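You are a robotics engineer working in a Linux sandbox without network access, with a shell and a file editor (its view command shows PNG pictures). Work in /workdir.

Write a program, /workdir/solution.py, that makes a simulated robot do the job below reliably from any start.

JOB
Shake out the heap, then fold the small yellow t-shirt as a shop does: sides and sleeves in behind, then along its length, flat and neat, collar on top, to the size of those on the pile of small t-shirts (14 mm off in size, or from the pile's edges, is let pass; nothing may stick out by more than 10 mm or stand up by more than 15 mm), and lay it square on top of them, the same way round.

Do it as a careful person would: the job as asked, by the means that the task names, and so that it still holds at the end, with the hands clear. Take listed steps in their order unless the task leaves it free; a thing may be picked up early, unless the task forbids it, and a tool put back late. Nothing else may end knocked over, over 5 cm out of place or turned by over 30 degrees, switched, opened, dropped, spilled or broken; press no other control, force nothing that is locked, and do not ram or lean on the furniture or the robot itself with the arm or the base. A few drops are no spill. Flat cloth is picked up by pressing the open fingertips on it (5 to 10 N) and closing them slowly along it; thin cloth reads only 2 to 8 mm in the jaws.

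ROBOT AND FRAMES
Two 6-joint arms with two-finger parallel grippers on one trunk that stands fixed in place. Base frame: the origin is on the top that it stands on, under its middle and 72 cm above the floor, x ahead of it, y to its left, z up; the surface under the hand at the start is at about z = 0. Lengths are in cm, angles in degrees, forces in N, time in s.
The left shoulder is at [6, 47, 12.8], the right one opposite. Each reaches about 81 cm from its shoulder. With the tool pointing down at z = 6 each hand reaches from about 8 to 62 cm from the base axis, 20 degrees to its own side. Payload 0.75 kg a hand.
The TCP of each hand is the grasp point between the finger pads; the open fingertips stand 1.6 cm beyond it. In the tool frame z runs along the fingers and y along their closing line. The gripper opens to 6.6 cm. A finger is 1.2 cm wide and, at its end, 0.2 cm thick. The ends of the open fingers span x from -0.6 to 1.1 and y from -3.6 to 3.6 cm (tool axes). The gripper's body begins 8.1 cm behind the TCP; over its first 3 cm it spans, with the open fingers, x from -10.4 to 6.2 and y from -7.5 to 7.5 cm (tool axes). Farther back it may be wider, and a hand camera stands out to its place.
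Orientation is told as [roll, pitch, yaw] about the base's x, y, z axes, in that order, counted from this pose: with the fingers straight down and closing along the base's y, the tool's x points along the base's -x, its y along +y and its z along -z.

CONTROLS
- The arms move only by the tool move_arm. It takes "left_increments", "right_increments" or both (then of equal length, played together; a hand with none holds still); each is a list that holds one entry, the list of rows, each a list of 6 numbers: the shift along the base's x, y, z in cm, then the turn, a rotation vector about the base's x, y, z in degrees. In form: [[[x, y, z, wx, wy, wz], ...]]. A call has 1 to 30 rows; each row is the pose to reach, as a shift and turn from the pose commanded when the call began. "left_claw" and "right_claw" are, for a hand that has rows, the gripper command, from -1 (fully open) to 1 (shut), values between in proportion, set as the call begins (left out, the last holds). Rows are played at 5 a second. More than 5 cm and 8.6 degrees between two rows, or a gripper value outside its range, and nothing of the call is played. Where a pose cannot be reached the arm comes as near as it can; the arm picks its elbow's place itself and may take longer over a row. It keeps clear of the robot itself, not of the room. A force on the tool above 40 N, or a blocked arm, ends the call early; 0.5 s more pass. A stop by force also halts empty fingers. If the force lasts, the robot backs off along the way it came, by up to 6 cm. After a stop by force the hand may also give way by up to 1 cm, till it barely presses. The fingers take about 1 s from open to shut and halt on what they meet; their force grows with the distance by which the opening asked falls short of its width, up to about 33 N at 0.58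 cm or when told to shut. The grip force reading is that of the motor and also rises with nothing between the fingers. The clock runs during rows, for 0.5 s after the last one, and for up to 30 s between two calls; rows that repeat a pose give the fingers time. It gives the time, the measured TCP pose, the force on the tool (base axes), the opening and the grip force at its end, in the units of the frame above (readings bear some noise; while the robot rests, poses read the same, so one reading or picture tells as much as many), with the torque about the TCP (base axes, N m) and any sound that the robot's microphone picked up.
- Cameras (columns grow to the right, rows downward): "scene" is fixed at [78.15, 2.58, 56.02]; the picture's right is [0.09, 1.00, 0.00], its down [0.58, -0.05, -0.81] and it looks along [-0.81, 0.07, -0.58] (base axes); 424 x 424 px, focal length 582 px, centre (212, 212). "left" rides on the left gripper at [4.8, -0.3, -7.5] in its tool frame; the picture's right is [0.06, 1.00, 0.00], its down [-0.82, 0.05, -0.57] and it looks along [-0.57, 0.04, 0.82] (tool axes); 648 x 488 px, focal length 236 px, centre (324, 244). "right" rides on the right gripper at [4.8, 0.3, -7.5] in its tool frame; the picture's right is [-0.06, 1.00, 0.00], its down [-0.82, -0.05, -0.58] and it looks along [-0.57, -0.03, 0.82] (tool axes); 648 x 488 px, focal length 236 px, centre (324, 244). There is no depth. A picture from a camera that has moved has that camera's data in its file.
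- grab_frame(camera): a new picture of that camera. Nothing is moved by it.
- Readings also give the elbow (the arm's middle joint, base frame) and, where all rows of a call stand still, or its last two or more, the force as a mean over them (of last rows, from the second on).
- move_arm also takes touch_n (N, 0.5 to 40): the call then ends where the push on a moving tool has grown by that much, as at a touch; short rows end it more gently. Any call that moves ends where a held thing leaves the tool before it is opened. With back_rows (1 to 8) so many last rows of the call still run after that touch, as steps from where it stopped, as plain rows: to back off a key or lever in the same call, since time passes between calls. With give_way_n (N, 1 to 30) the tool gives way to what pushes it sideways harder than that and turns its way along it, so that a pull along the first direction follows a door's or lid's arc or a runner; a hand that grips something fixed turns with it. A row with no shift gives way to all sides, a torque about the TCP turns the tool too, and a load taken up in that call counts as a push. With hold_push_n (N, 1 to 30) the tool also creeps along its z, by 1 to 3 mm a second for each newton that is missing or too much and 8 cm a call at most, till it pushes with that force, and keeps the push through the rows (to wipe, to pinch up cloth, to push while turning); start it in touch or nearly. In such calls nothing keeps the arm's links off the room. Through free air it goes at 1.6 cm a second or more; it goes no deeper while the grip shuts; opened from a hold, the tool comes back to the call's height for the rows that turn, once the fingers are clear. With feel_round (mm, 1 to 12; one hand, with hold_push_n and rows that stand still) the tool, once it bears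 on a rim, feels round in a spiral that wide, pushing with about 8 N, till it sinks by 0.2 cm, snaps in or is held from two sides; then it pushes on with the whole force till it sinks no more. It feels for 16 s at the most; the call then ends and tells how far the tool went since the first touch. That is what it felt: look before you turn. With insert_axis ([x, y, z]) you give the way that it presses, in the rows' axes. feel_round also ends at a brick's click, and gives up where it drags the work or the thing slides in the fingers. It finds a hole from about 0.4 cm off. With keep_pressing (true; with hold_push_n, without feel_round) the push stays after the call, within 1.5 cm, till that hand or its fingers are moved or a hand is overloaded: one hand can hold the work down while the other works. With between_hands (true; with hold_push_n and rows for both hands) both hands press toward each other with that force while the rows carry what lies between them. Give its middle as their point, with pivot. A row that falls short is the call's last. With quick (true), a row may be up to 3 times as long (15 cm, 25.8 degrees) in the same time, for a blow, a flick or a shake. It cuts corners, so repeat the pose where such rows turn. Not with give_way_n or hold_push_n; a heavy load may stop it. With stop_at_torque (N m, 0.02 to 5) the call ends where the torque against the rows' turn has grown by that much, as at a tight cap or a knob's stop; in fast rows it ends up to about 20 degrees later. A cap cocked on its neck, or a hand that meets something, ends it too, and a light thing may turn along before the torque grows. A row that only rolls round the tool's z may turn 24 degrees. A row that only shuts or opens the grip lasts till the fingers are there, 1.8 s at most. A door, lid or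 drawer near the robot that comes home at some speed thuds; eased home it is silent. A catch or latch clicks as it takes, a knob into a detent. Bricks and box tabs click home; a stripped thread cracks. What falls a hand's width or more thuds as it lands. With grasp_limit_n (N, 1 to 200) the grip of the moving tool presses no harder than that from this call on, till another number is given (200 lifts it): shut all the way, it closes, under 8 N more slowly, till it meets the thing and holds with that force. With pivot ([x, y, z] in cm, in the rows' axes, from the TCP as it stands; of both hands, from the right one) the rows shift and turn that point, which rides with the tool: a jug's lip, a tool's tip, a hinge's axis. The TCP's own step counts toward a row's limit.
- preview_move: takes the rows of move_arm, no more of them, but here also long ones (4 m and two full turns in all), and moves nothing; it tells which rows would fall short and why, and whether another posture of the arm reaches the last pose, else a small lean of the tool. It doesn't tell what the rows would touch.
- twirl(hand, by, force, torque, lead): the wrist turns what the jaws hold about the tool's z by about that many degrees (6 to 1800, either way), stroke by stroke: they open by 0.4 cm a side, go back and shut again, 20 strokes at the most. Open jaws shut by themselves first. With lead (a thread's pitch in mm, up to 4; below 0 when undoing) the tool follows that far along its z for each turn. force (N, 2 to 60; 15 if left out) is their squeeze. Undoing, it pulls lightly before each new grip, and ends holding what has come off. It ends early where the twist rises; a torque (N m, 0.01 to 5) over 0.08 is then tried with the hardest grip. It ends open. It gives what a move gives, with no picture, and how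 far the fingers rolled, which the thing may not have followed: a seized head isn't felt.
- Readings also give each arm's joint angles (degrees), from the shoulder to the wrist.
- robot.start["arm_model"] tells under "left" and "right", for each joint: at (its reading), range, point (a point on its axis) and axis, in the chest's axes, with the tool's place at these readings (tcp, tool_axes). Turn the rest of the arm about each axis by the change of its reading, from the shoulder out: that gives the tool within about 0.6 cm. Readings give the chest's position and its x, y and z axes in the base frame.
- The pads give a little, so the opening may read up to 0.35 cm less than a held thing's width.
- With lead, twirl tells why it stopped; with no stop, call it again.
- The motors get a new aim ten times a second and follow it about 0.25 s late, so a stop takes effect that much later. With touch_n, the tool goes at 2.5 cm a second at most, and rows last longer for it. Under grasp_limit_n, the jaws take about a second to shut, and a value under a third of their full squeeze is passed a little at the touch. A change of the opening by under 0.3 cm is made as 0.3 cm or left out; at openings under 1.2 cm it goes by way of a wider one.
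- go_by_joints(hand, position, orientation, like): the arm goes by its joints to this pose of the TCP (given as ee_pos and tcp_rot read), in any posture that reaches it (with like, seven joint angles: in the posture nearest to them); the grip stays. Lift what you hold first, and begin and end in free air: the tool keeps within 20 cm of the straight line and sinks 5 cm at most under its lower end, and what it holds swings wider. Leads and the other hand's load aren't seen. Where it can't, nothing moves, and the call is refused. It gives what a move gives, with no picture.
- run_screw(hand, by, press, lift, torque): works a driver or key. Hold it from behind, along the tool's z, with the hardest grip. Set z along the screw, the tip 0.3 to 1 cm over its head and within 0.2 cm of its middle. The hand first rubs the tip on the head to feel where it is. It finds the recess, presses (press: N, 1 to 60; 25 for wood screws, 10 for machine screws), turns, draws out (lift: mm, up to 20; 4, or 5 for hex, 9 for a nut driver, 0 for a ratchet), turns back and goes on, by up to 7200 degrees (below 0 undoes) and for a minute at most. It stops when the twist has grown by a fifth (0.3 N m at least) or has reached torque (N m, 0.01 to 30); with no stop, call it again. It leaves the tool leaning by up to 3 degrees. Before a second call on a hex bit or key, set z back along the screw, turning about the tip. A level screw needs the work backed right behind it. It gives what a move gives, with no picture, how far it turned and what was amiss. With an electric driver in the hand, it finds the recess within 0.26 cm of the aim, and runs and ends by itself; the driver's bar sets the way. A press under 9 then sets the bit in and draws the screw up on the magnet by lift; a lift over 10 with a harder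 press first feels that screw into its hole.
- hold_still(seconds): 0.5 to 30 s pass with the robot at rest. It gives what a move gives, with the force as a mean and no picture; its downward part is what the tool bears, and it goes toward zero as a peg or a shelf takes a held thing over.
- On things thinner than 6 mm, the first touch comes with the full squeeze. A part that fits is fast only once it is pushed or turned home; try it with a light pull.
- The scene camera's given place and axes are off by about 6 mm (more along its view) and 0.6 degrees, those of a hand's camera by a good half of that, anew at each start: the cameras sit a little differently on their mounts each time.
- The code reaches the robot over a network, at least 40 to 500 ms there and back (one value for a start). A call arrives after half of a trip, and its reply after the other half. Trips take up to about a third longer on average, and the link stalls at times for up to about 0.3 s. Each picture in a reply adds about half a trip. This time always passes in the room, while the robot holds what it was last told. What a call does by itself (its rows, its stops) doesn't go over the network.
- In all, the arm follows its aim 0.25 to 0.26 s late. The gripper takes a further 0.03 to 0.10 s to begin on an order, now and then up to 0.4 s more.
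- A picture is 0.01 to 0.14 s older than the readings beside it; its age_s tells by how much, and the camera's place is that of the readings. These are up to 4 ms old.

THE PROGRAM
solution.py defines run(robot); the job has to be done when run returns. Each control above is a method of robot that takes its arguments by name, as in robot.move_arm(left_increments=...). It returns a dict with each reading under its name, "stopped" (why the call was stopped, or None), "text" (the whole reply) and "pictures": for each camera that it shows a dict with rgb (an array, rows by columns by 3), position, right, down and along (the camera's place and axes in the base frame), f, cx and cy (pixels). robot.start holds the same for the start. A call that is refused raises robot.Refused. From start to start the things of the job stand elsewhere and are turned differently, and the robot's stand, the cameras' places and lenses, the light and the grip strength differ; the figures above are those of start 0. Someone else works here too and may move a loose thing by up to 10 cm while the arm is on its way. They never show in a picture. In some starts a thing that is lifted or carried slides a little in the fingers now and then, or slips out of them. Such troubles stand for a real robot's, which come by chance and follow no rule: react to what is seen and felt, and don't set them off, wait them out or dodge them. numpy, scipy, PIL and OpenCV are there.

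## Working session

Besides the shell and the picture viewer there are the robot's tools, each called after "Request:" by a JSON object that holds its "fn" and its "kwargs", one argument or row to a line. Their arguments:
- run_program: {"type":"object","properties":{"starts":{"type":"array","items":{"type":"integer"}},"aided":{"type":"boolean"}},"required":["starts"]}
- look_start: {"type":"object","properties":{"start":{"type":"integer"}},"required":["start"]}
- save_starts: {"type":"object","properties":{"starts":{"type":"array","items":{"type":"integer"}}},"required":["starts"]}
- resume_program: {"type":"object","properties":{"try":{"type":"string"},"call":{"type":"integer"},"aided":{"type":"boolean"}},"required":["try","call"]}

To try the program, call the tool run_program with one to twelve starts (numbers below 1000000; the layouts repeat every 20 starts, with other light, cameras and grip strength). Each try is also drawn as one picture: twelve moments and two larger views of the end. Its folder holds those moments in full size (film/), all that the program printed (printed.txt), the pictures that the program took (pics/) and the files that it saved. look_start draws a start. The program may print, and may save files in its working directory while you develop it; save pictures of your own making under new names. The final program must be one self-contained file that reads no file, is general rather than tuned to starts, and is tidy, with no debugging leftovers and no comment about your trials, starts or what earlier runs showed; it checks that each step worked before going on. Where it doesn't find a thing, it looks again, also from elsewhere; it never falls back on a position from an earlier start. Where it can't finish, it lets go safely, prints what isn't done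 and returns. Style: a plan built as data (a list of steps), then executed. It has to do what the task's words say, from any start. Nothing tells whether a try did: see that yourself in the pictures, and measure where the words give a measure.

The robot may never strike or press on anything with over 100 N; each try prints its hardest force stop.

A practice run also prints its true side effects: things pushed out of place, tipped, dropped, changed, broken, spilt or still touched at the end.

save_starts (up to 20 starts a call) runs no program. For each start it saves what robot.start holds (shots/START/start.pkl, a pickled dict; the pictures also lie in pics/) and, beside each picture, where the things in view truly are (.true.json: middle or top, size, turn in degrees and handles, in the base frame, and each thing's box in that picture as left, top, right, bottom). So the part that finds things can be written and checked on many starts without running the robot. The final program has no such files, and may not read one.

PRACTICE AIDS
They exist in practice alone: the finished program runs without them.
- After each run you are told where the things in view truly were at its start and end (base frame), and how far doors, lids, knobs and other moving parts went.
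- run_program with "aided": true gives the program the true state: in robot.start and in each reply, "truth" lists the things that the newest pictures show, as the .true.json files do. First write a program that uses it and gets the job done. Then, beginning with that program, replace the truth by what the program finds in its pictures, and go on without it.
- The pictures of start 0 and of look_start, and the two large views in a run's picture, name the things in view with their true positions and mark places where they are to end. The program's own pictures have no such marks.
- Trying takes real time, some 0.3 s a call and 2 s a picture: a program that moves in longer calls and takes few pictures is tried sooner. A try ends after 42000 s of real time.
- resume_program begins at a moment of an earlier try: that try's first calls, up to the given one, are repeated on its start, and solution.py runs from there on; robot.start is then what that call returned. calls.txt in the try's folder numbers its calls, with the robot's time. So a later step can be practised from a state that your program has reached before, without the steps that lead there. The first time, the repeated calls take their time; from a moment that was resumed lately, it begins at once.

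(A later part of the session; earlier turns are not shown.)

View /workdir/view/a.jpg

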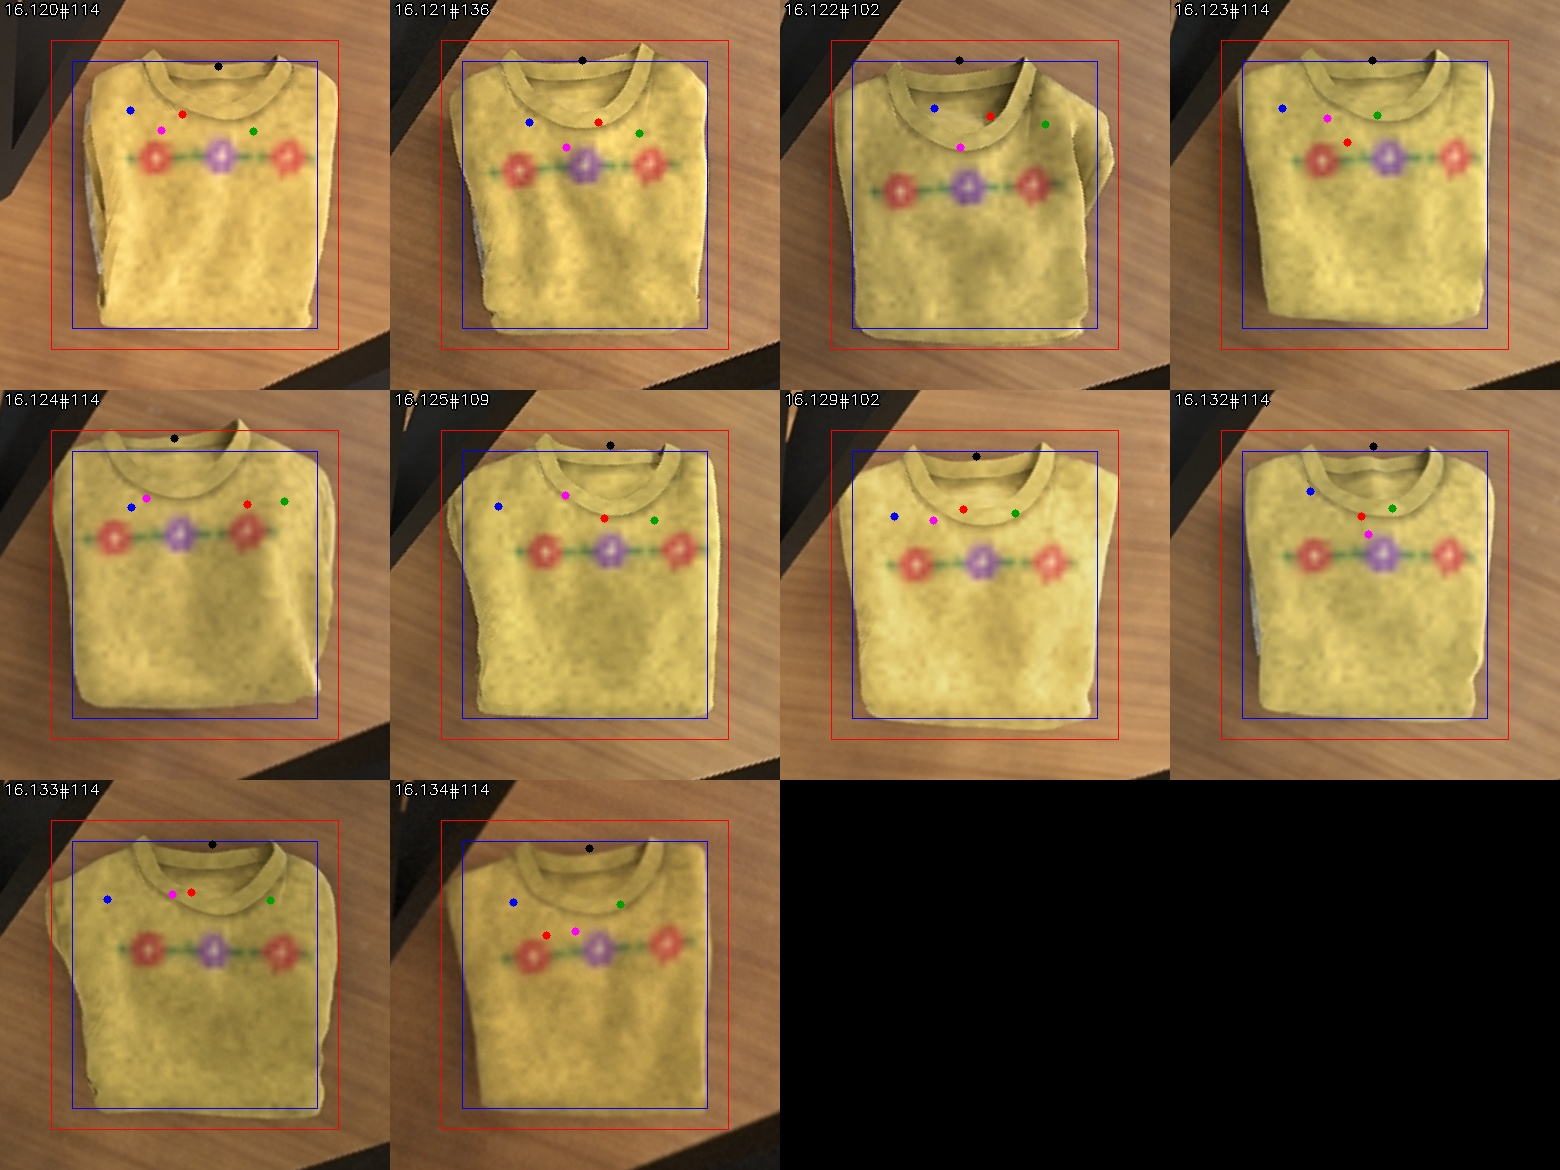

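```bash
cd /workdir/dev; export OMP_NUM_THREADS=1; python3 t29.py 016 | cut -c1-170 | grep -v '^      aim'; for d in ../runs/015_*; do echo "== $d $(grep '>> variant' $d/trace.txt)"; grep '>> \(edges\|box\|pinched\)' $d/trace.txt | sed 's/{.*}//' | cut -c6-150 | tail -n +2; done
```

```text
== 016_start120 variant 0.7 1.4 A [[-7.5, -7.4, -7.5, -7.4, -7.3], [7.7, 7.6, 7.2, 7.4, 7.9]] 2.7
  # 92 span 13.3 z  4.9 dz  1.3 lean  18  18 yaw  -7  -5 gap 6.55 6.59 |   5.8  16.6 |   0.5  16.1 |  -0.5  11.5 |   2.3  10.7 |  -1.1  17.2
  # 95 span 11.7 z  0.6 dz  0.0 lean  20  20 yaw  -0  -1 gap 6.55 6.48 |   4.2  16.3 |  -1.3  15.1 |   0.4  10.5 |   3.0   9.8 |   0.1  16.6
  # 96 span 11.0 z  0.5 dz -0.0 lean  21  21 yaw   0   0 gap 0.72 0.72 |   4.6  13.7 |  -1.8  12.8 |   0.3   8.3 |   3.0   7.6 |  -0.2  14.1
  # 97 span 11.9 z  2.7 dz  0.3 lean  20  19 yaw   1   1 gap 0.47 0.68 |   4.1  13.7 |  -2.0  12.7 |   0.3   8.6 |   2.9   7.8 |  -0.5  14.4
  # 98 span 11.6 z 21.2 dz -1.1 lean  36  38 yaw  -1  -1 gap 0.47 0.68 |   3.5  14.1 |  -3.5  11.9 |  -0.0  12.1 |   1.5  10.8 |  -1.9  14.4
  #102 span 12.5 z 17.7 dz -0.3 lean  36  37 yaw   1   1 gap 0.47 0.68 |   4.6  13.6 |  -3.1  12.4 |   0.1  12.4 |   1.9  10.7 |  -0.9  14.5
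  #103 span 12.4 z  9.3 dz -0.0 lean  38  37 yaw  -1  -0 gap 0.47 0.68 |   4.6   9.4 |  -3.2   8.5 |   0.6   9.4 |   2.2   8.8 |  -1.0  13.6
  #104 span 12.5 z  6.3 dz  0.1 lean  38  37 yaw  -1  -1 gap 0.43 0.68 |   4.6  11.5 |  -3.4   9.8 |   1.1  11.3 |   2.5  10.2 |  -1.2  14.2
      box [[-0.5, 2.1, 0.8, 0.3], [-1.3, 0.9, 0.5, -0.4]] [1.6 2.1 1.4 0.6] [6.2 6.8] 1 top 7.0 ['is 16 mm off in si
== 016_start121 variant 0.7 1.4 A [[-7.7, -7.3, -7.3, -7.5, -7.5], [7.6, 7.5, 7.2, 7.3, 7.7]] 2.6
  #114 span 12.4 z  4.9 dz  1.6 lean  19  18 yaw   0  -1 gap 6.59 6.59 |   2.0  16.8 |  -3.6  16.6 |   2.4  11.3 |   5.1  11.3 |  -0.8  17.9
  #117 span 11.3 z  0.5 dz  0.1 lean  20  20 yaw   1   0 gap 6.30 6.30 |   2.0  15.8 |  -3.7  15.6 |   2.8  10.3 |   5.5  10.2 |  -0.3  17.3
  #118 span 10.6 z  0.5 dz  0.1 lean  21  21 yaw  -2  -3 gap 0.63 0.73 |   3.5  13.4 |  -3.3  13.3 |   2.5   8.1 |   5.2   8.1 |  -0.8  14.8
  #119 span 11.5 z  2.6 dz  0.7 lean  19  19 yaw   0  -0 gap 0.63 0.67 |   3.0  13.4 |  -3.7  13.2 |   2.6   8.5 |   5.3   8.5 |  -0.3  15.1
  #120 span 11.3 z 21.1 dz -1.3 lean  36  38 yaw  -0  -1 gap 0.61 0.65 |   1.9  13.9 |  -3.1  12.2 |  -1.0  11.1 |  -0.1  11.9 |  -2.1  15.1
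  #124 span 11.9 z 17.8 dz -0.0 lean  36  37 yaw   0   1 gap 0.61 0.65 |   3.6  13.5 |  -2.4  12.6 |  -0.1  11.4 |   0.8  12.0 |  -0.5  15.2
  #125 span 12.2 z  9.3 dz -0.2 lean  38  38 yaw   0   1 gap 0.61 0.65 |   3.5   9.7 |  -3.7   8.0 |  -0.7   9.0 |   1.0   7.3 |  -0.5  14.1
  #126 span 12.1 z  6.2 dz -0.0 lean  37  37 yaw   0  -0 gap 0.55 0.65 |   3.8  10.6 |  -3.4   9.7 |  -0.6  10.2 |   1.3   9.0 |   0.1  14.4
== 016_start122 variant 1.3 1.4 A [[-7.6, -7.7, -7.6, -7.4, -7.3], [8.1, 8.0, 7.5, 7.2, 7.2]] 3.3
  # 80 span 12.9 z  5.0 dz  1.6 lean  28  -0 yaw  -1  -0 gap 6.59 6.59 |   3.3  16.1 |   0.0  15.2 |   2.2  13.0 |   3.5  12.0 |  -0.2  18.7
  # 83 span 11.2 z  0.6 dz  0.8 lean  31  -0 yaw  -1  -1 gap 6.30 6.30 |   3.4  15.2 |  -0.1  14.2 |   2.6  12.0 |   3.9  11.1 |   0.3  18.0
  # 84 span 10.8 z  0.6 dz  0.8 lean  31   1 yaw  -1  -1 gap 0.77 0.74 |   4.2  12.9 |  -0.8  12.1 |   2.6   9.7 |   3.9   8.8 |   0.3  15.4
  # 85 span 11.8 z  2.7 dz  1.2 lean  29  -1 yaw   0   0 gap 0.74 0.42 |   3.2  13.4 |  -1.4  12.3 |   2.4   9.9 |   3.6   8.9 |  -0.0  15.7
  # 86 span 11.5 z 21.3 dz -1.1 lean  47  18 yaw  -1  -2 gap 0.74 0.42 |   0.5  13.7 |  -5.0  12.9 |  -2.1  11.3 |  -0.0  11.0 |  -1.4  16.0
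  # 90 span 12.1 z 17.7 dz -0.7 lean  46  17 yaw   2   2 gap 0.74 0.42 |   1.3  13.5 |  -4.5  13.2 |  -1.4  11.3 |   0.4  11.0 |  -0.6  16.0
  # 91 span 12.7 z  9.2 dz  0.1 lean  48  17 yaw   0   1 gap 0.74 0.42 |   1.8  10.7 |  -4.6   9.8 |  -1.1   9.8 |   0.8   7.9 |   0.1  15.6
  # 92 span 12.4 z  6.1 dz -0.1 lean  47  17 yaw  -1  -1 gap 0.74 0.42 |   2.2  12.3 |  -4.7  11.6 |  -1.0  11.9 |   0.9  10.0 |   0.3  16.0
      box [[1.2, 1.2, 0.5, 0.8], [0.2, -0.5, 0.3, 0.1]] [2.4 1.2 1.9 0.7] [6.7 7.4] 4 top 7.4 ['is 24 mm off in size
== 016_start123 variant 1.3 1.4 A [[-7.4, -7.4, -7.4, -7.3, -7.4], [7.8, 7.6, 7.1, 7.5, 7.6]] 3.0
  # 92 span 11.5 z  4.8 dz  1.2 lean  18  18 yaw  -1   0 gap 6.59 6.56 |   4.8  16.4 |  -0.7  16.6 |  -0.2  10.7 |   2.1  11.8 |   0.4  17.4
  # 95 span 10.1 z  0.6 dz  0.4 lean  21  20 yaw  -1  -2 gap 6.32 6.29 |   5.3  15.7 |  -0.5  16.0 |  -0.0   9.4 |   2.3  11.1 |   0.8  16.5
  # 96 span  9.5 z  0.6 dz  0.5 lean  21  21 yaw  -2  -3 gap 0.70 0.62 |   5.8  12.9 |  -1.1  13.8 |  -0.2   7.4 |   1.9   9.1 |   0.4  14.2
  # 97 span 10.5 z  2.6 dz  0.9 lean  19  20 yaw   0  -1 gap 0.65 0.62 |   5.3  13.1 |  -1.5  13.9 |  -0.1   7.7 |   2.2   9.2 |   1.0  14.4
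  # 98 span 10.2 z 21.2 dz -0.8 lean  37  38 yaw  -1  -1 gap 0.65 0.62 |   3.9  13.8 |  -0.8  12.6 |  -0.0  11.8 |   1.8  12.0 |  -1.3  14.9
  #102 span 10.8 z 18.0 dz -0.3 lean  36  37 yaw   2   2 gap 0.65 0.62 |   4.6  13.6 |  -0.7  12.8 |   0.6  11.8 |   2.0  12.0 |  -0.5  14.8
  #103 span 11.2 z  9.3 dz -0.1 lean  38  37 yaw   0   1 gap 0.65 0.62 |   5.1  10.6 |  -0.4   9.2 |   1.1   7.6 |   2.2   9.6 |  -0.5  14.0
  #104 span 10.9 z  6.0 dz -0.1 lean  37  37 yaw   0   1 gap 0.65 0.59 |   6.1  11.0 |   0.1  10.7 |   1.8   9.3 |   2.9  10.6 |   0.6  14.3
      box [[0.6, 0.7, 0.3, 0.6], [-0.6, 0.0, 0.1, -0.0]] [1.3 0.7 1.3 0.6] [6.5 7.1] -1 top 7.1 ['sticks out by 13 m
== 016_start124 variant 0.7 2.2 A [[-9.1, -8.7, -8.2, -7.4, -7.4], [8.3, 8.1, 7.6, 7.3, 7.4]] 2.8
  # 92 span 13.8 z  5.5 dz  2.0 lean  29  18 yaw  -1  -1 gap 6.54 6.59 |   3.2  17.8 |  -1.8  16.9 |   0.0  10.9 |   3.9  11.8 |   0.9  17.3
  # 95 span 12.2 z  0.7 dz  0.2 lean  31  20 yaw  -1  -1 gap 6.52 6.31 |   3.5  16.6 |  -1.5  15.8 |   0.2   9.9 |   4.1  10.8 |   1.1  16.9
  # 96 span 12.0 z  0.7 dz  0.2 lean  31  21 yaw  -0  -1 gap 0.42 0.34 |   5.7  14.6 |  -3.0  14.6 |  -0.5   7.9 |   4.1   9.0 |   1.4  14.4
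  # 97 span 12.8 z  2.8 dz  0.7 lean  29  20 yaw   0  -0 gap 0.40 0.32 |   5.0  14.5 |  -3.5  14.5 |  -0.9   8.4 |   3.9   9.9 |   1.0  15.0
  # 98 span 13.6 z 21.0 dz -0.8 lean  47  38 yaw  -0  -1 gap 0.38 0.32 |   3.5  14.5 |  -5.6  13.6 |  -3.1  10.4 |   2.3  12.6 |   0.2  16.1
  #102 span 14.3 z 17.9 dz -0.5 lean  46  37 yaw  -0  -0 gap 0.38 0.32 |   3.8  14.0 |  -5.2  13.7 |  -2.9  10.5 |   2.7  12.5 |   0.6  16.0
  #103 span 14.3 z  9.3 dz -0.4 lean  48  37 yaw   0   2 gap 0.38 0.30 |   3.7   8.6 |  -6.0   8.6 |  -3.7   8.2 |   3.0   9.9 |   0.6  14.8
  #104 span 14.0 z  6.0 dz -0.2 lean  47  37 yaw  -1  -1 gap 0.38 0.30 |   4.2  10.5 |  -5.8  11.0 |  -3.6  10.6 |   3.2  11.3 |   1.4  15.5
      box [[1.4, 2.2, 0.3, 1.0], [0.6, 1.2, -0.1, 0.4]] [3.6 2.2 1.1 1. ] [6.1 7.1] 2 top 7.4 ['is 36 mm off in size
== 016_start125 variant 0.7 2.2 A [[-7.9, -7.8, -7.7, -7.6, -7.8], [8.0, 7.9, 7.8, 8.2, 8.8]] 3.1
  # 87 span 13.3 z  5.0 dz  1.4 lean  18   8 yaw  -0  -0 gap 6.61 6.61 |   4.3  16.5 |  -4.0  16.1 |  -1.4  10.2 |   1.4  11.7 |  -1.1  17.6
  # 90 span 12.1 z  0.5 dz  0.2 lean  21  10 yaw   0  -0 gap 6.30 6.30 |   4.6  15.7 |  -3.7  15.3 |  -1.2   9.1 |   1.8  10.8 |  -0.8  17.0
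  # 91 span 11.6 z  0.5 dz  0.3 lean  21  11 yaw  -2  -3 gap 0.67 0.73 |   5.2  13.0 |  -3.4  13.0 |  -1.7   8.1 |   1.3   9.2 |  -1.7  15.2
  # 92 span 12.5 z  2.7 dz  0.8 lean  20   9 yaw  -0  -0 gap 0.64 0.70 |   4.6  13.0 |  -3.9  13.0 |  -1.5   8.5 |   1.6   9.3 |  -1.2  15.3
  # 93 span 13.0 z 21.2 dz -1.0 lean  37  28 yaw  -1  -1 gap 0.62 0.70 |   4.1  13.4 |  -4.2  11.9 |  -1.2  10.5 |   1.2  12.2 |  -2.3  15.1
  # 97 span 13.7 z 18.0 dz -0.5 lean  36  27 yaw   1   1 gap 0.62 0.70 |   4.9  13.3 |  -3.9  12.2 |  -1.2  10.7 |   1.7  12.3 |  -1.7  15.3
  # 98 span 14.2 z  9.2 dz  0.1 lean  38  27 yaw   0   0 gap 0.62 0.67 |   5.8   9.6 |  -4.0   9.0 |  -1.2   8.5 |   1.9   9.8 |  -1.4  14.3
  # 99 span 13.8 z  6.0 dz -0.3 lean  37  27 yaw  -1  -0 gap 0.62 0.67 |   6.0  11.2 |  -4.4  10.2 |  -1.0  10.4 |   1.6  12.0 |  -1.6  15.3
      box [[1.1, 0.8, 0.2, 0.7], [-0.4, 0.6, 0.0, 0.3]] [2.  1.1 1.4 0.8] [6.2 7. ] 1 top 7.2 ['is 20 mm off in size
== 016_start129 variant 1.3 2.2 A [[-8.1, -7.9, -7.7, -7.6, -8.1], [7.9, 7.9, 7.6, 7.4, 7.5]] 2.9
  # 80 span 13.2 z  4.7 dz  1.4 lean  18  18 yaw  -1  -0 gap 6.59 6.59 |   4.2  17.1 |  -2.7  16.0 |  -0.3  11.5 |   4.7  11.1 |   0.0  17.8
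  # 83 span  9.9 z  0.7 dz  0.1 lean  21  20 yaw   0   0 gap 6.29 6.36 |   4.7  16.4 |  -2.5  15.4 |   0.5  10.4 |   5.4   9.7 |   1.1  17.0
  # 84 span  9.3 z  0.7 dz  0.2 lean  21  21 yaw   0  -0 gap 0.70 0.67 |   5.2  13.8 |  -2.8  12.8 |   0.1   7.8 |   5.1   6.9 |   0.7  14.1
  # 85 span 10.2 z  2.6 dz  0.9 lean  20  20 yaw   0   0 gap 0.70 0.67 |   5.0  13.8 |  -2.8  12.8 |  -0.1   8.0 |   5.0   7.4 |   0.4  14.3
  # 86 span 10.9 z 21.2 dz -0.8 lean  42  37 yaw  -2  -3 gap 0.70 0.67 |   3.5  14.3 |  -1.6  12.2 |   0.1  11.7 |   2.2  11.5 |  -0.2  15.1
  # 90 span 11.4 z 17.9 dz -0.1 lean  41  37 yaw   1   1 gap 0.70 0.67 |   4.5  14.0 |  -1.9  12.7 |   0.5  11.9 |   2.9  11.3 |   0.5  15.1
  # 91 span 11.9 z  9.1 dz -0.9 lean  37  38 yaw   0   1 gap 0.70 0.63 |   4.7   8.5 |  -2.4   9.7 |  -0.1   9.4 |   2.9   8.5 |  -0.2  14.1
  # 92 span 11.7 z  6.5 dz  0.4 lean  37  38 yaw   0   1 gap 0.67 0.63 |   5.4  10.3 |  -2.1  10.7 |   0.1  11.0 |   2.9  10.5 |   0.5  14.6
      box [[1.0, 1.7, 0.7, 0.8], [-0.0, 0.5, 0.4, -0.3]] [2.7 1.7 1.5 0.6] [6.1 6.7] 3 top 7.1 ['is 27 mm off in siz
== 016_start132 variant 1.3 1.4 B [[-7.6, -7.5, -7.5, -7.4, -7.6], [7.7, 7.5, 7.4, 7.2, 7.2]] 2.6
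  # 92 span 11.1 z  5.2 dz  1.5 lean  19  19 yaw   2   3 gap 6.57 6.60 |   2.1  16.6 |  -2.1  16.2 |   1.8  11.8 |   1.8  10.9 |   0.4  18.1
  # 95 span 10.4 z  0.6 dz  0.4 lean  21  20 yaw  -1  -2 gap 6.27 6.30 |   3.0  15.5 |  -1.3  15.2 |   1.3  11.0 |   1.3  10.4 |  -0.3  17.6
  # 96 span  9.8 z  0.4 dz  0.6 lean  21  21 yaw  -5  -6 gap 0.69 0.73 |   3.9  13.1 |  -1.1  12.9 |   1.0   8.2 |   0.9   7.6 |  -0.9  14.6
  # 97 span 10.6 z  2.5 dz  0.9 lean  19  19 yaw  -3  -3 gap 0.66 0.69 |   3.0  13.5 |  -1.9  12.9 |   1.0   8.5 |   0.9   7.6 |  -0.8  14.8
  # 98 span 10.4 z 21.4 dz -1.0 lean  37  38 yaw  -0  -0 gap 0.66 0.69 |   2.2  14.0 |  -1.8  12.3 |  -0.4  11.4 |  -0.2   8.4 |  -2.4  14.8
  #102 span 10.9 z 17.7 dz -0.5 lean  36  37 yaw   3   3 gap 0.66 0.69 |   2.9  13.5 |  -1.8  12.6 |  -0.3  11.6 |  -0.2   8.6 |  -1.6  15.0
  #103 span 11.6 z  9.3 dz  0.1 lean  38  37 yaw  -0   1 gap 0.63 0.69 |   2.9  10.9 |  -1.7   9.0 |   0.1   8.9 |  -0.4   7.5 |  -1.2  14.4
  #104 span 11.4 z  6.2 dz -0.2 lean  37  37 yaw  -0  -0 gap 0.63 0.69 |   3.6  11.8 |  -1.6  11.0 |   0.2  10.8 |  -0.2   9.2 |  -0.4  15.0
      box [[-0.2, 1.1, 0.0, 1.0], [-1.2, 0.3, -0.3, 0.2]] [1.  1.2 1.  0.8] [6.8 7.6] 0 top 7.5 []
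== 016_start133 variant 0.7 2.2 B [[-7.8, -7.8, -7.7, -7.6, -7.4], [8.1, 7.7, 7.6, 7.7, 8.1]] 2.9
  # 92 span 13.8 z  5.0 dz  1.2 lean  18   9 yaw   0   1 gap 6.57 6.61 |   3.1  16.2 |  -1.9  15.6 |   1.0  12.3 |   2.6  12.4 |   0.4  18.2
  # 95 span 11.6 z  0.5 dz -0.0 lean  21  10 yaw  -0  -1 gap 6.50 6.31 |   3.2  15.5 |  -2.0  14.8 |   0.8  11.2 |   2.3  11.6 |  -0.0  17.4
  # 96 span 11.2 z  0.5 dz  0.0 lean  21  11 yaw  -2  -2 gap 0.42 0.80 |   4.0  12.6 |  -2.3  12.4 |   0.7   9.0 |   2.2   9.5 |  -0.1  14.9
  # 97 span 12.0 z  2.6 dz  0.3 lean  20   9 yaw  -1  -0 gap 0.42 0.72 |   3.5  12.9 |  -2.7  12.4 |   0.8   9.4 |   2.0   9.6 |  -0.5  15.2
  # 98 span 12.6 z 21.1 dz -0.9 lean  36  28 yaw  -0  -1 gap 0.42 0.72 |   3.7  13.8 |  -4.0  12.6 |  -0.7  11.7 |   0.4  13.2 |  -2.1  15.3
  #102 span 13.3 z 18.0 dz -0.5 lean  36  27 yaw   1   1 gap 0.42 0.72 |   4.5  13.6 |  -4.5  12.9 |  -0.3  11.7 |   1.1  13.2 |  -1.4  15.3
  #103 span 13.7 z  9.3 dz  0.0 lean  37  27 yaw   0   1 gap 0.42 0.72 |   5.1  10.4 |  -4.4  10.5 |   0.6  10.5 |   1.6  10.4 |  -0.8  14.4
  #104 span 13.6 z  6.0 dz -0.3 lean  37  27 yaw  -1   0 gap 0.42 0.72 |   5.6  11.6 |  -4.7  11.2 |   0.4  11.6 |   1.6  12.1 |  -1.0  15.1
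      box [[1.6, 2.3, 0.4, 0.8], [-0.7, 1.1, 0.1, 0.0]] [3.9 2.3 2.5 0.7] [6.4 7.1] -3 top 7.3 ['is 39 mm off in siz
== 016_start134 variant 1.3 2.2 B [[-7.9, -7.8, -7.6, -7.3, -7.3], [8.4, 7.9, 7.4, 7.2, 7.1]] 2.7
  # 92 span 12.3 z  5.0 dz  1.3 lean  18  19 yaw  -1   0 gap 6.61 6.59 |   3.2  16.6 |   0.2  15.8 |  -0.1  12.4 |   1.0  11.2 |  -0.7  17.6
  # 95 span 10.5 z  0.7 dz  0.2 lean  21  20 yaw   1  -0 gap 6.32 6.28 |   3.1  15.7 |  -0.1  14.9 |   0.2  11.3 |   1.4  10.4 |  -0.2  16.7
  # 96 span  9.9 z  0.7 dz  0.3 lean  21  21 yaw   0   0 gap 0.65 0.61 |   3.4  13.2 |  -0.7  12.5 |   0.2   8.9 |   1.4   8.0 |   0.0  14.2
  # 97 span 10.7 z  2.9 dz  0.5 lean  20  19 yaw   1   0 gap 0.63 0.61 |   3.3  13.1 |  -0.8  12.4 |   0.3   9.3 |   1.5   8.1 |   0.1  14.4
  # 98 span 10.9 z 21.1 dz -0.8 lean  36  38 yaw   1   1 gap 0.63 0.61 |   3.1  14.1 |  -1.9  12.1 |   1.0  11.8 |   0.9   9.1 |  -2.3  14.5
  #102 span 11.5 z 17.9 dz -0.5 lean  37  37 yaw   1   2 gap 0.63 0.61 |   3.6  13.7 |  -2.0  12.3 |   1.4  11.7 |   1.2   9.2 |  -1.9  14.5
  #103 span 12.3 z  9.2 dz  0.1 lean  38  38 yaw   0   0 gap 0.63 0.61 |   4.1  10.2 |  -1.7   9.4 |   2.4   7.7 |   1.2   8.2 |  -0.9  14.1
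  #104 span 12.4 z  6.2 dz  0.0 lean  37  37 yaw  -0  -0 gap 0.63 0.61 |   4.8  10.8 |  -1.7  10.8 |   3.1   9.1 |   1.3   9.0 |  -0.2  14.5
      box [[1.3, 0.1, 0.6, 0.8], [-0.2, -0.2, 0.3, -0.2]] [1.4 1.3 1.1 0.6] [6.4 7. ] 3 top 7.4 ['sticks out by 11 m
== ../runs/015_start100   >> variant (12, 0.4, {-1: (6.9, 6.2), 1: (7.1, 5.9)})
== ../runs/015_start103   >> variant (12, 0.4, {-1: (6.7, 6.2), 1: (6.7, 5.9)})
edges [45.5  8.5  0. ] 17 0.97 0.87 [[-7.3, -7.4, -7.3, -7.4, -7.7], [7.1, 7.2, 7.3, 7.5, 8.0]] 2.6
pinched [0.69, 0.58]  9.6
box [[0.1, 1.0, 0.5, 0.4], [-1.2, 0.2, 0.1, -0.1]] [1.1 1.2 1.4 1.3] [6.9 8.1] -1 top 8.3 ['sticks out by 14 mm']
== ../runs/015_start104   >> variant (12, 1.4, {-1: (6.9, 6.2), 1: (7.1, 5.9)})
edges [45.8  8.   0. ] 15 0.95 0.83 [[-7.2, -7.4, -7.5, -7.6, -7.6], [7.5, 7.4, 7.4, 7.7, 8.0]] 2.6
pinched [0.64, 0.72]  10.7
box [[1.3, 0.4, 0.0, 0.8], [-0.1, -0.5, -0.1, 0.2]] [1.7 1.3 1.4 0.9] [6.4 7.3] 0 top 7.5 ['is 17 mm off in size', 'sticks out by 14 mm']
== ../runs/015_start105   >> variant (12, 1.4, {-1: (6.7, 6.2), 1: (6.7, 5.9)})
edges [45.7  8.2  0. ] 14 0.99 0.86 [[-7.5, -7.5, -7.4, -7.2, -7.6], [7.5, 7.5, 7.2, 7.7, 8.4]] 2.9
pinched [0.59, 0.64]  10.8
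box [[-0.0, 0.8, -0.0, 0.4], [-0.6, 0.1, -0.2, -0.2]] [0.7 0.8 0.7 0.9] [6.8 7.6] -1 top 7.8 []
box [[0.1, 0.6, -0.0, 0.0], [-0.5, -0.1, -0.2, -0.3]] [0.8 0.6 0.6 0.9] [6.7 7.5] -1 top 7.8 []
box [[0.1, 0.7, 0.0, 0.3], [-0.6, -0.1, -0.1, -0.1]] [0.8 0.7 0.7 0.6] [6.5 7.1] -1 top 7.4 []
== ../runs/015_start109   >> variant (17, 0.4, {-1: (6.9, 6.2), 1: (7.1, 5.9)})
edges [46.   7.3  0. ] 12 0.98 0.81 [[-7.6, -7.8, -7.6, -7.5, -7.4], [7.8, 7.6, 7.7, 8.3, 8.8]] 3.1
pinched [0.7, 0.39]  10.5
box [[-0.7, 1.5, 0.8, 0.8], [-1.1, 0.6, 0.5, 0.1]] [1.6 1.5 1.  0.9] [6.9 7.8] 1 top 7.9 ['is 16 mm off in size', "is 15 mm off the pile's edge"]
box [[-0.4, 1.3, 0.7, 1.1], [-1.2, 0.6, 0.4, 0.2]] [1.9 1.3 1.  0.8] [6.9 7.7] 3 top 7.9 ['is 19 mm off in size']
box [[-0.4, 1.4, 0.6, 1.4], [-1.2, 0.8, 0.3, 0.3]] [2.  1.4 0.7 0.8] [6.4 7.2] 1 top 7.6 ['is 20 mm off in size']
== ../runs/015_start111   >> variant (17, 0.4, {-1: (6.7, 6.2), 1: (6.7, 5.9)})
edges [45.   8.2  0. ] 14 0.99 0.89 [[-7.7, -7.6, -7.4, -7.3, -7.7], [7.5, 7.5, 7.3, 7.1, 7.3]] 3.0
pinched [0.66, 0.59]  9.8
box [[-0.1, -0.6, 0.2, 0.7], [-0.9, -1.1, -0.2, -0.1]] [1.9 1.1 0.9 1.1] [7.1 8.2] -1 top 8.0 ['is 19 mm off in size']
box [[0.2, -1.0, 0.1, 0.2], [-0.7, -1.2, -0.3, -0.2]] [1.9 1.2 0.7 1. ] [7.  8.1] 2 top 7.9 ['is 19 mm off in size']
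box [[0.2, -0.6, 0.1, 0.4], [-0.8, -0.9, -0.3, -0.2]] [1.7 0.9 0.9 0.6] [6.8 7.4] 1 top 7.5 ['is 17 mm off in size']
== ../runs/015_start112   >> variant (17, 1.4, {-1: (6.9, 6.2), 1: (7.1, 5.9)})
edges [44.5  8.6  0. ] 16 0.99 0.76 [[-8.0, -8.1, -8.1, -8.2, -8.4], [8.2, 8.0, 7.9, 7.8, 7.9]] 2.5
pinched [0.7, 0.77]  11.9
box [[0.8, -0.3, 0.5, 0.7], [-0.2, -0.4, 0.2, -0.1]] [1.2 0.8 0.8 1. ] [6.9 7.9] 2 top 7.5 []
== ../runs/015_start113   >> variant (17, 1.4, {-1: (6.7, 6.2), 1: (6.7, 5.9)})
edges [45.6  8.4  0. ] 16 0.98 0.87 [[-7.6, -7.5, -7.5, -7.5, -7.7], [7.4, 7.2, 7.3, 7.6, 8.0]] 2.8
pinched [0.66, 0.59]  10.7
box [[0.7, -0.7, 0.2, 0.7], [-0.5, -1.3, -0.2, -0.1]] [1.7 1.3 1.  1.3] [6.8 8.1] 2 top 8.1 ['is 17 mm off in size']
box [[0.7, -1.0, 0.4, 0.9], [-0.3, -1.3, -0.1, 0.1]] [1.7 1.3 0.9 1.3] [6.7 8. ] 1 top 8.1 ['is 17 mm off in size']
box [[0.6, -0.4, 0.6, 0.9], [-0.2, -0.7, 0.0, -0.0]] [1.5 0.9 1.  0.5] [6.5 6.9] -2 top 7.2 ['is 15 mm off in size']
== ../runs/015_start114   >> variant (22, 0.4, {-1: (6.9, 6.2), 1: (7.1, 5.9)})
edges [45.5  8.6  0. ] 17 0.99 0.76 [[-8.4, -8.3, -7.8, -7.6, -7.5], [7.9, 8.1, 8.0, 8.3, 8.8]] 2.9
pinched [0.67, 0.6]  10.8
box [[-0.1, 1.1, 0.4, 0.6], [-0.7, -0.5, 0.2, -0.2]] [1.2 1.1 1.6 1.4] [7.1 8.5] 1 top 8.3 ['sticks out by 16 mm']
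box [[0.2, 0.6, 0.7, 0.7], [-0.5, -0.6, 0.3, -0.3]] [1.4 0.7 1.4 1.3] [7.2 8.5] 2 top 8.3 ['sticks out by 14 mm']
== ../runs/015_start115   >> variant (22, 0.4, {-1: (6.7, 6.2), 1: (6.7, 5.9)})
edges [45.4  8.1  0. ] 14 0.98 0.86 [[-7.9, -9.5, -7.5, -7.4, -7.5], [7.6, 7.5, 7.1, 7.2, 7.4]] 2.5
pinched [0.59, 0.64]  9.7
box [[-0.1, 0.4, 0.3, 0.7], [-0.7, -0.6, 0.0, 0.0]] [1.3 0.7 1.1 1.3] [6.6 7.9] 1 top 8.1 ['sticks out by 11 mm']
== ../runs/015_start116   >> variant (22, 1.4, {-1: (6.9, 6.2), 1: (7.1, 5.9)})
edges [45.5  8.2  0. ] 16 0.95 0.87 [[-7.3, -7.1, -7.1, -7.3, -7.7], [7.5, 7.4, 7.0, 7.1, 7.4]] 2.7
pinched [0.62, 0.64]  10.2
box [[-0.0, -0.3, -0.4, 0.8], [-0.9, -0.8, -0.5, 0.2]] [1.7 0.9 0.9 1.2] [7.  8.2] 0 top 8.1 ['is 17 mm off in size']
box [[-0.1, -0.4, -0.4, 1.1], [-1.1, -0.9, -0.6, 0.3]] [2.  1.1 1.  1.2] [7.1 8.3] 0 top 8.1 ['is 20 mm off in size']
== ../runs/015_start119   >> variant (22, 1.4, {-1: (6.7, 6.2), 1: (6.7, 5.9)})
edges [45.9  7.9  0. ] 15 0.99 0.84 [[-8.1, -8.0, -7.7, -7.6, -7.6], [7.6, 7.5, 7.5, 7.4, 8.0]] 3.5
pinched [0.57, 0.42]  11.3
box [[-0.0, 1.6, 0.2, 0.6], [-0.7, 0.3, -0.1, -0.2]] [1.6 1.6 1.4 0.9] [7.1 8. ] 1 top 8.1 ['is 16 mm off in size', "is 16 mm off the pile's edge
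box [[-0.1, 1.6, 0.2, 0.7], [-0.6, 0.3, -0.1, -0.2]] [1.5 1.6 1.4 1. ] [7. 8.] 0 top 8.0 ['is 15 mm off in size', "is 16 mm off the pile's edge",
box [[-0.4, 1.6, 0.2, 0.8], [-0.8, 0.7, -0.0, -0.1]] [1.2 1.6 0.9 0.8] [6.6 7.4] -1 top 7.5 ["is 16 mm off the pile's edge"]
```

```bash
cd /workdir/dev; cat show.py lite.py t42.py t46.py t39.py
```

```text
from core import *; from rec import load; from mont import mont
import ast, sys
def rd(last,h):
    a=Arms.__new__(Arms); a.state=last; return a.reading(h) if h in HANDS else None
def errors_of(log):
    t=[e['text'] for e in log if e['what']=='say' and e['text'].startswith('cal')]
    return {'table':{c:View('scene',p).table_colour for c,p in log[0]['reply']['pictures'].items()},**{k:np.array(v) for k,v in ast.literal_eval(t[-1][t[-1].rindex('{'):]).items()}}
def view_of(e,err):
    c,p=next(iter(e['reply']['pictures'].items())); v=View(c,p,rd(e['last'],c),e['last'].get(c+'_finger_gap'),err['table'][c]); v.correct(err[c]); v.n=e['n']; v.who=e['who']
    v.truth=next((t for t in e['reply'].get('truth') or [] if 'yellow' in t['name']),None); return v
def looks(log,who=''): return [e for e in log if e['what']=='grab_frame' and who in e['who']]
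def top(v,c=(32,4),half=28,s=7,z=0.3):
    X,Y=np.meshgrid(c[0]+half-np.arange(2*half*s)/s,c[1]+half-np.arange(2*half*s)/s,indexing='ij')
    im=np.ascontiguousarray(v.sample(v.rgb[...,::-1],np.stack([X,Y,0*X+z],-1)).astype(np.uint8))
    px=lambda p:(int(round((c[1]+half-p[1])*s)),int(round((c[0]+half-p[0])*s)))
    if getattr(v,'truth',None):
        for p,col in zip(v.truth['own_corners']+[v.truth['neck']],[(0,0,255),(255,0,0),(0,160,0),(255,0,255),(0,0,0)]): cv2.circle(im,px(v.spots(v.pixels(np.array(p)),z)),2,col,-1)
    return im,px
def draw(C,M=None,c=(32,4),half=28,s=7,ends=True):
    ims=[top(v,c,half,s,C.z) for v in C.views[-2:]]; px=ims[0][1]
    X,Y=np.meshgrid(c[0]+half-np.arange(2*half*s)/s,c[1]+half-np.arange(2*half*s)/s,indexing='ij'); G=np.stack([X,Y,0*X+C.z],-1)
    W=[v.sample(v.open_pixels(),G)*1e6/(1+norm(G-v.place))+1e-9 for v in C.views[-2:]]
    im=np.ascontiguousarray(np.where((W[0]>=W[-1])[...,None],ims[0][0],ims[-1][0]))
    if M is not None:
        for p,w in zip(M.frame.point(M.PLACES)[::2],M.support[::2]): cv2.circle(im,px(p),1,(0,255,0) if w>.6 else (0,0,255),-1)
    if ends:
        for e in C.loose_ends():
            cv2.line(im,px(e.point),px(e.point+2*e.inward),(255,0,0),1); cv2.putText(im,f'{e.worth*10:.0f}',px(e.point-2*e.inward),0,.4,(255,255,255),1)
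    return im
def surveys(log,who='survey'):
    err=errors_of(log); L=looks(log,who); out=[]
    for e in L:
        if out and out[-1][-1].n==e['n']-1: out[-1].append(view_of(e,err))
        else: out.append([view_of(e,err)])
    return out
if __name__=='__main__':
    who,cam,cols=sys.argv[1],sys.argv[2],int(sys.argv[3]); ims=[];labs=[]
    for run in sys.argv[4:]:
        log=load(run); err=errors_of(log)
        for e in looks(log,who):
            if cam not in e['args']['camera']: continue
            v=view_of(e,err); ims.append(top(v)[0]); labs.append(f"{run[9:]} #{v.n}")
    mont(ims,'/workdir/view/a.jpg',cols,min(392,1900//cols),labs)
import pickle,glob
def groups(pat):
    for f in sorted(glob.glob(f'/workdir/dev/set/{pat}*.pk')):
        for n,who,E,err,said in pickle.load(open(f,'rb')): yield f.split('/')[-1][:-3].replace('_start','.')[1:],n,who,E,err,said
def pile_of(e):
    t=e['things']['folded white t-shirt']; return Box(at(t['centre']),wrap(t['yaw']+90),16.3,17.8)
def crop(v,F,z,half=14,s=10,image=None):
    a,d=np.meshgrid(half-np.arange(2*half*s)/s,-half+np.arange(2*half*s)/s); G=F.point(np.stack([a,d],-1))+z*UP
    return np.ascontiguousarray(np.clip(v.sample(v.rgb[...,::-1] if image is None else image,G),0,255).astype(np.uint8))
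"""logs without pictures, cached"""
from show import *
import os
def lite(run):
    f=f'/workdir/dev/set/{run}.lite'
    if not os.path.exists(f):
        log=load(run); err=errors_of(log); T={}
        for e in log:
            r=e.get('reply') or {}
            r.pop('pictures',None)
            for t in r.get('truth') or []: T[t['name']]=t
            e['things']=dict(T)
        pickle.dump((log,err),open(f,'wb'))
    return pickle.load(open(f,'rb'))
def runs(*pats): return [d.split('/')[-1] for p in pats for d in sorted(glob.glob('/workdir/runs/'+p+'*'))]
def arms(e,err):
    A=Arms.__new__(Arms); A.errors=err; A.state=e['last']; return A
"""surveys before/after the side folds"""
from show import *
import collections
R=collections.defaultdict(list)
for name,n,who,E,err,said in groups(sys.argv[1]):
    if 'survey' in who and (len(sys.argv)<3 or name.split('.')[1] in sys.argv[2:]): R[name].append((n,E,err))
ims=[];labs=[]
for name,L in R.items():
    for n,E,err in L[-3:]:
        ims.append(draw(Cloth([view_of(e,err) for e in E]),None,(30,4),23,6,False)); labs.append(f'{name}#{n}')
mont(ims,'/workdir/view/a.jpg',6,276,labs)
"""own measure in the true pile frame: [L R B T] of outline and of body"""
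from show import *
ims=[];labs=[]
for name,n,who,E,err,said in groups(sys.argv[1]):
    if 'measure' in who:
        P=pile_of(E[0]); V=[view_of(e,err) for e in E]; C=Cloth(V,STACK_HEIGHT,P.beyond(MAP)<10)
        f=faults(C,P); print(name,who[:6],*faults.note,f)
"""final layings: top view, height map, raw slanted views"""
from show import *
ims=[];labs=[]; Z=6
def heights(V,box):
    grid=box.frame.point(np.stack(np.meshgrid(np.arange(12,-12,-.125),np.arange(-12,12,.125)),-1))+Z*UP
    def tex(v):
        l=v.sample(v.light,grid); return np.uint8(np.clip(128+1200*(blur(l,1)-blur(l,6)),0,255))
    sl=lambda v:(box.frame.place(grid)-box.frame.place(v.place))*[-1,1]/(v.place[2]-Z)
    H=[]
    for v in V[1:]:
        d=sl(v)-sl(V[0])
        if norm(d).mean()<.2: continue
        fl=cv2.DISOpticalFlow_create(2).calc(tex(V[0]),tex(v),None)*.125
        H.append(Z+dot(fl,d)/dot(d,d))
    return H,shrunk(V[0].sample(V[0].yellow|V[0].petal,grid)>.5,4)
for name,n,who,E,err,said in groups(sys.argv[1]):
    if 'pat_flat/measure' in who:
        P=pile_of(E[0]); V=[view_of(e,err) for e in E]; H,m=heights(V,P); m=binary_fill_holes(m); M=np.median(H,0)
        ims.append(cv2.resize(cv2.applyColorMap(np.uint8(np.clip((M-4)/4.5,0,1)*255*m),cv2.COLORMAP_JET),(288,288))); labs.append(name+' '+str(E[0]['things']['small yellow t-shirt']['top_z']))
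mont(ims,'/workdir/view/a.jpg',6,240,labs)
```

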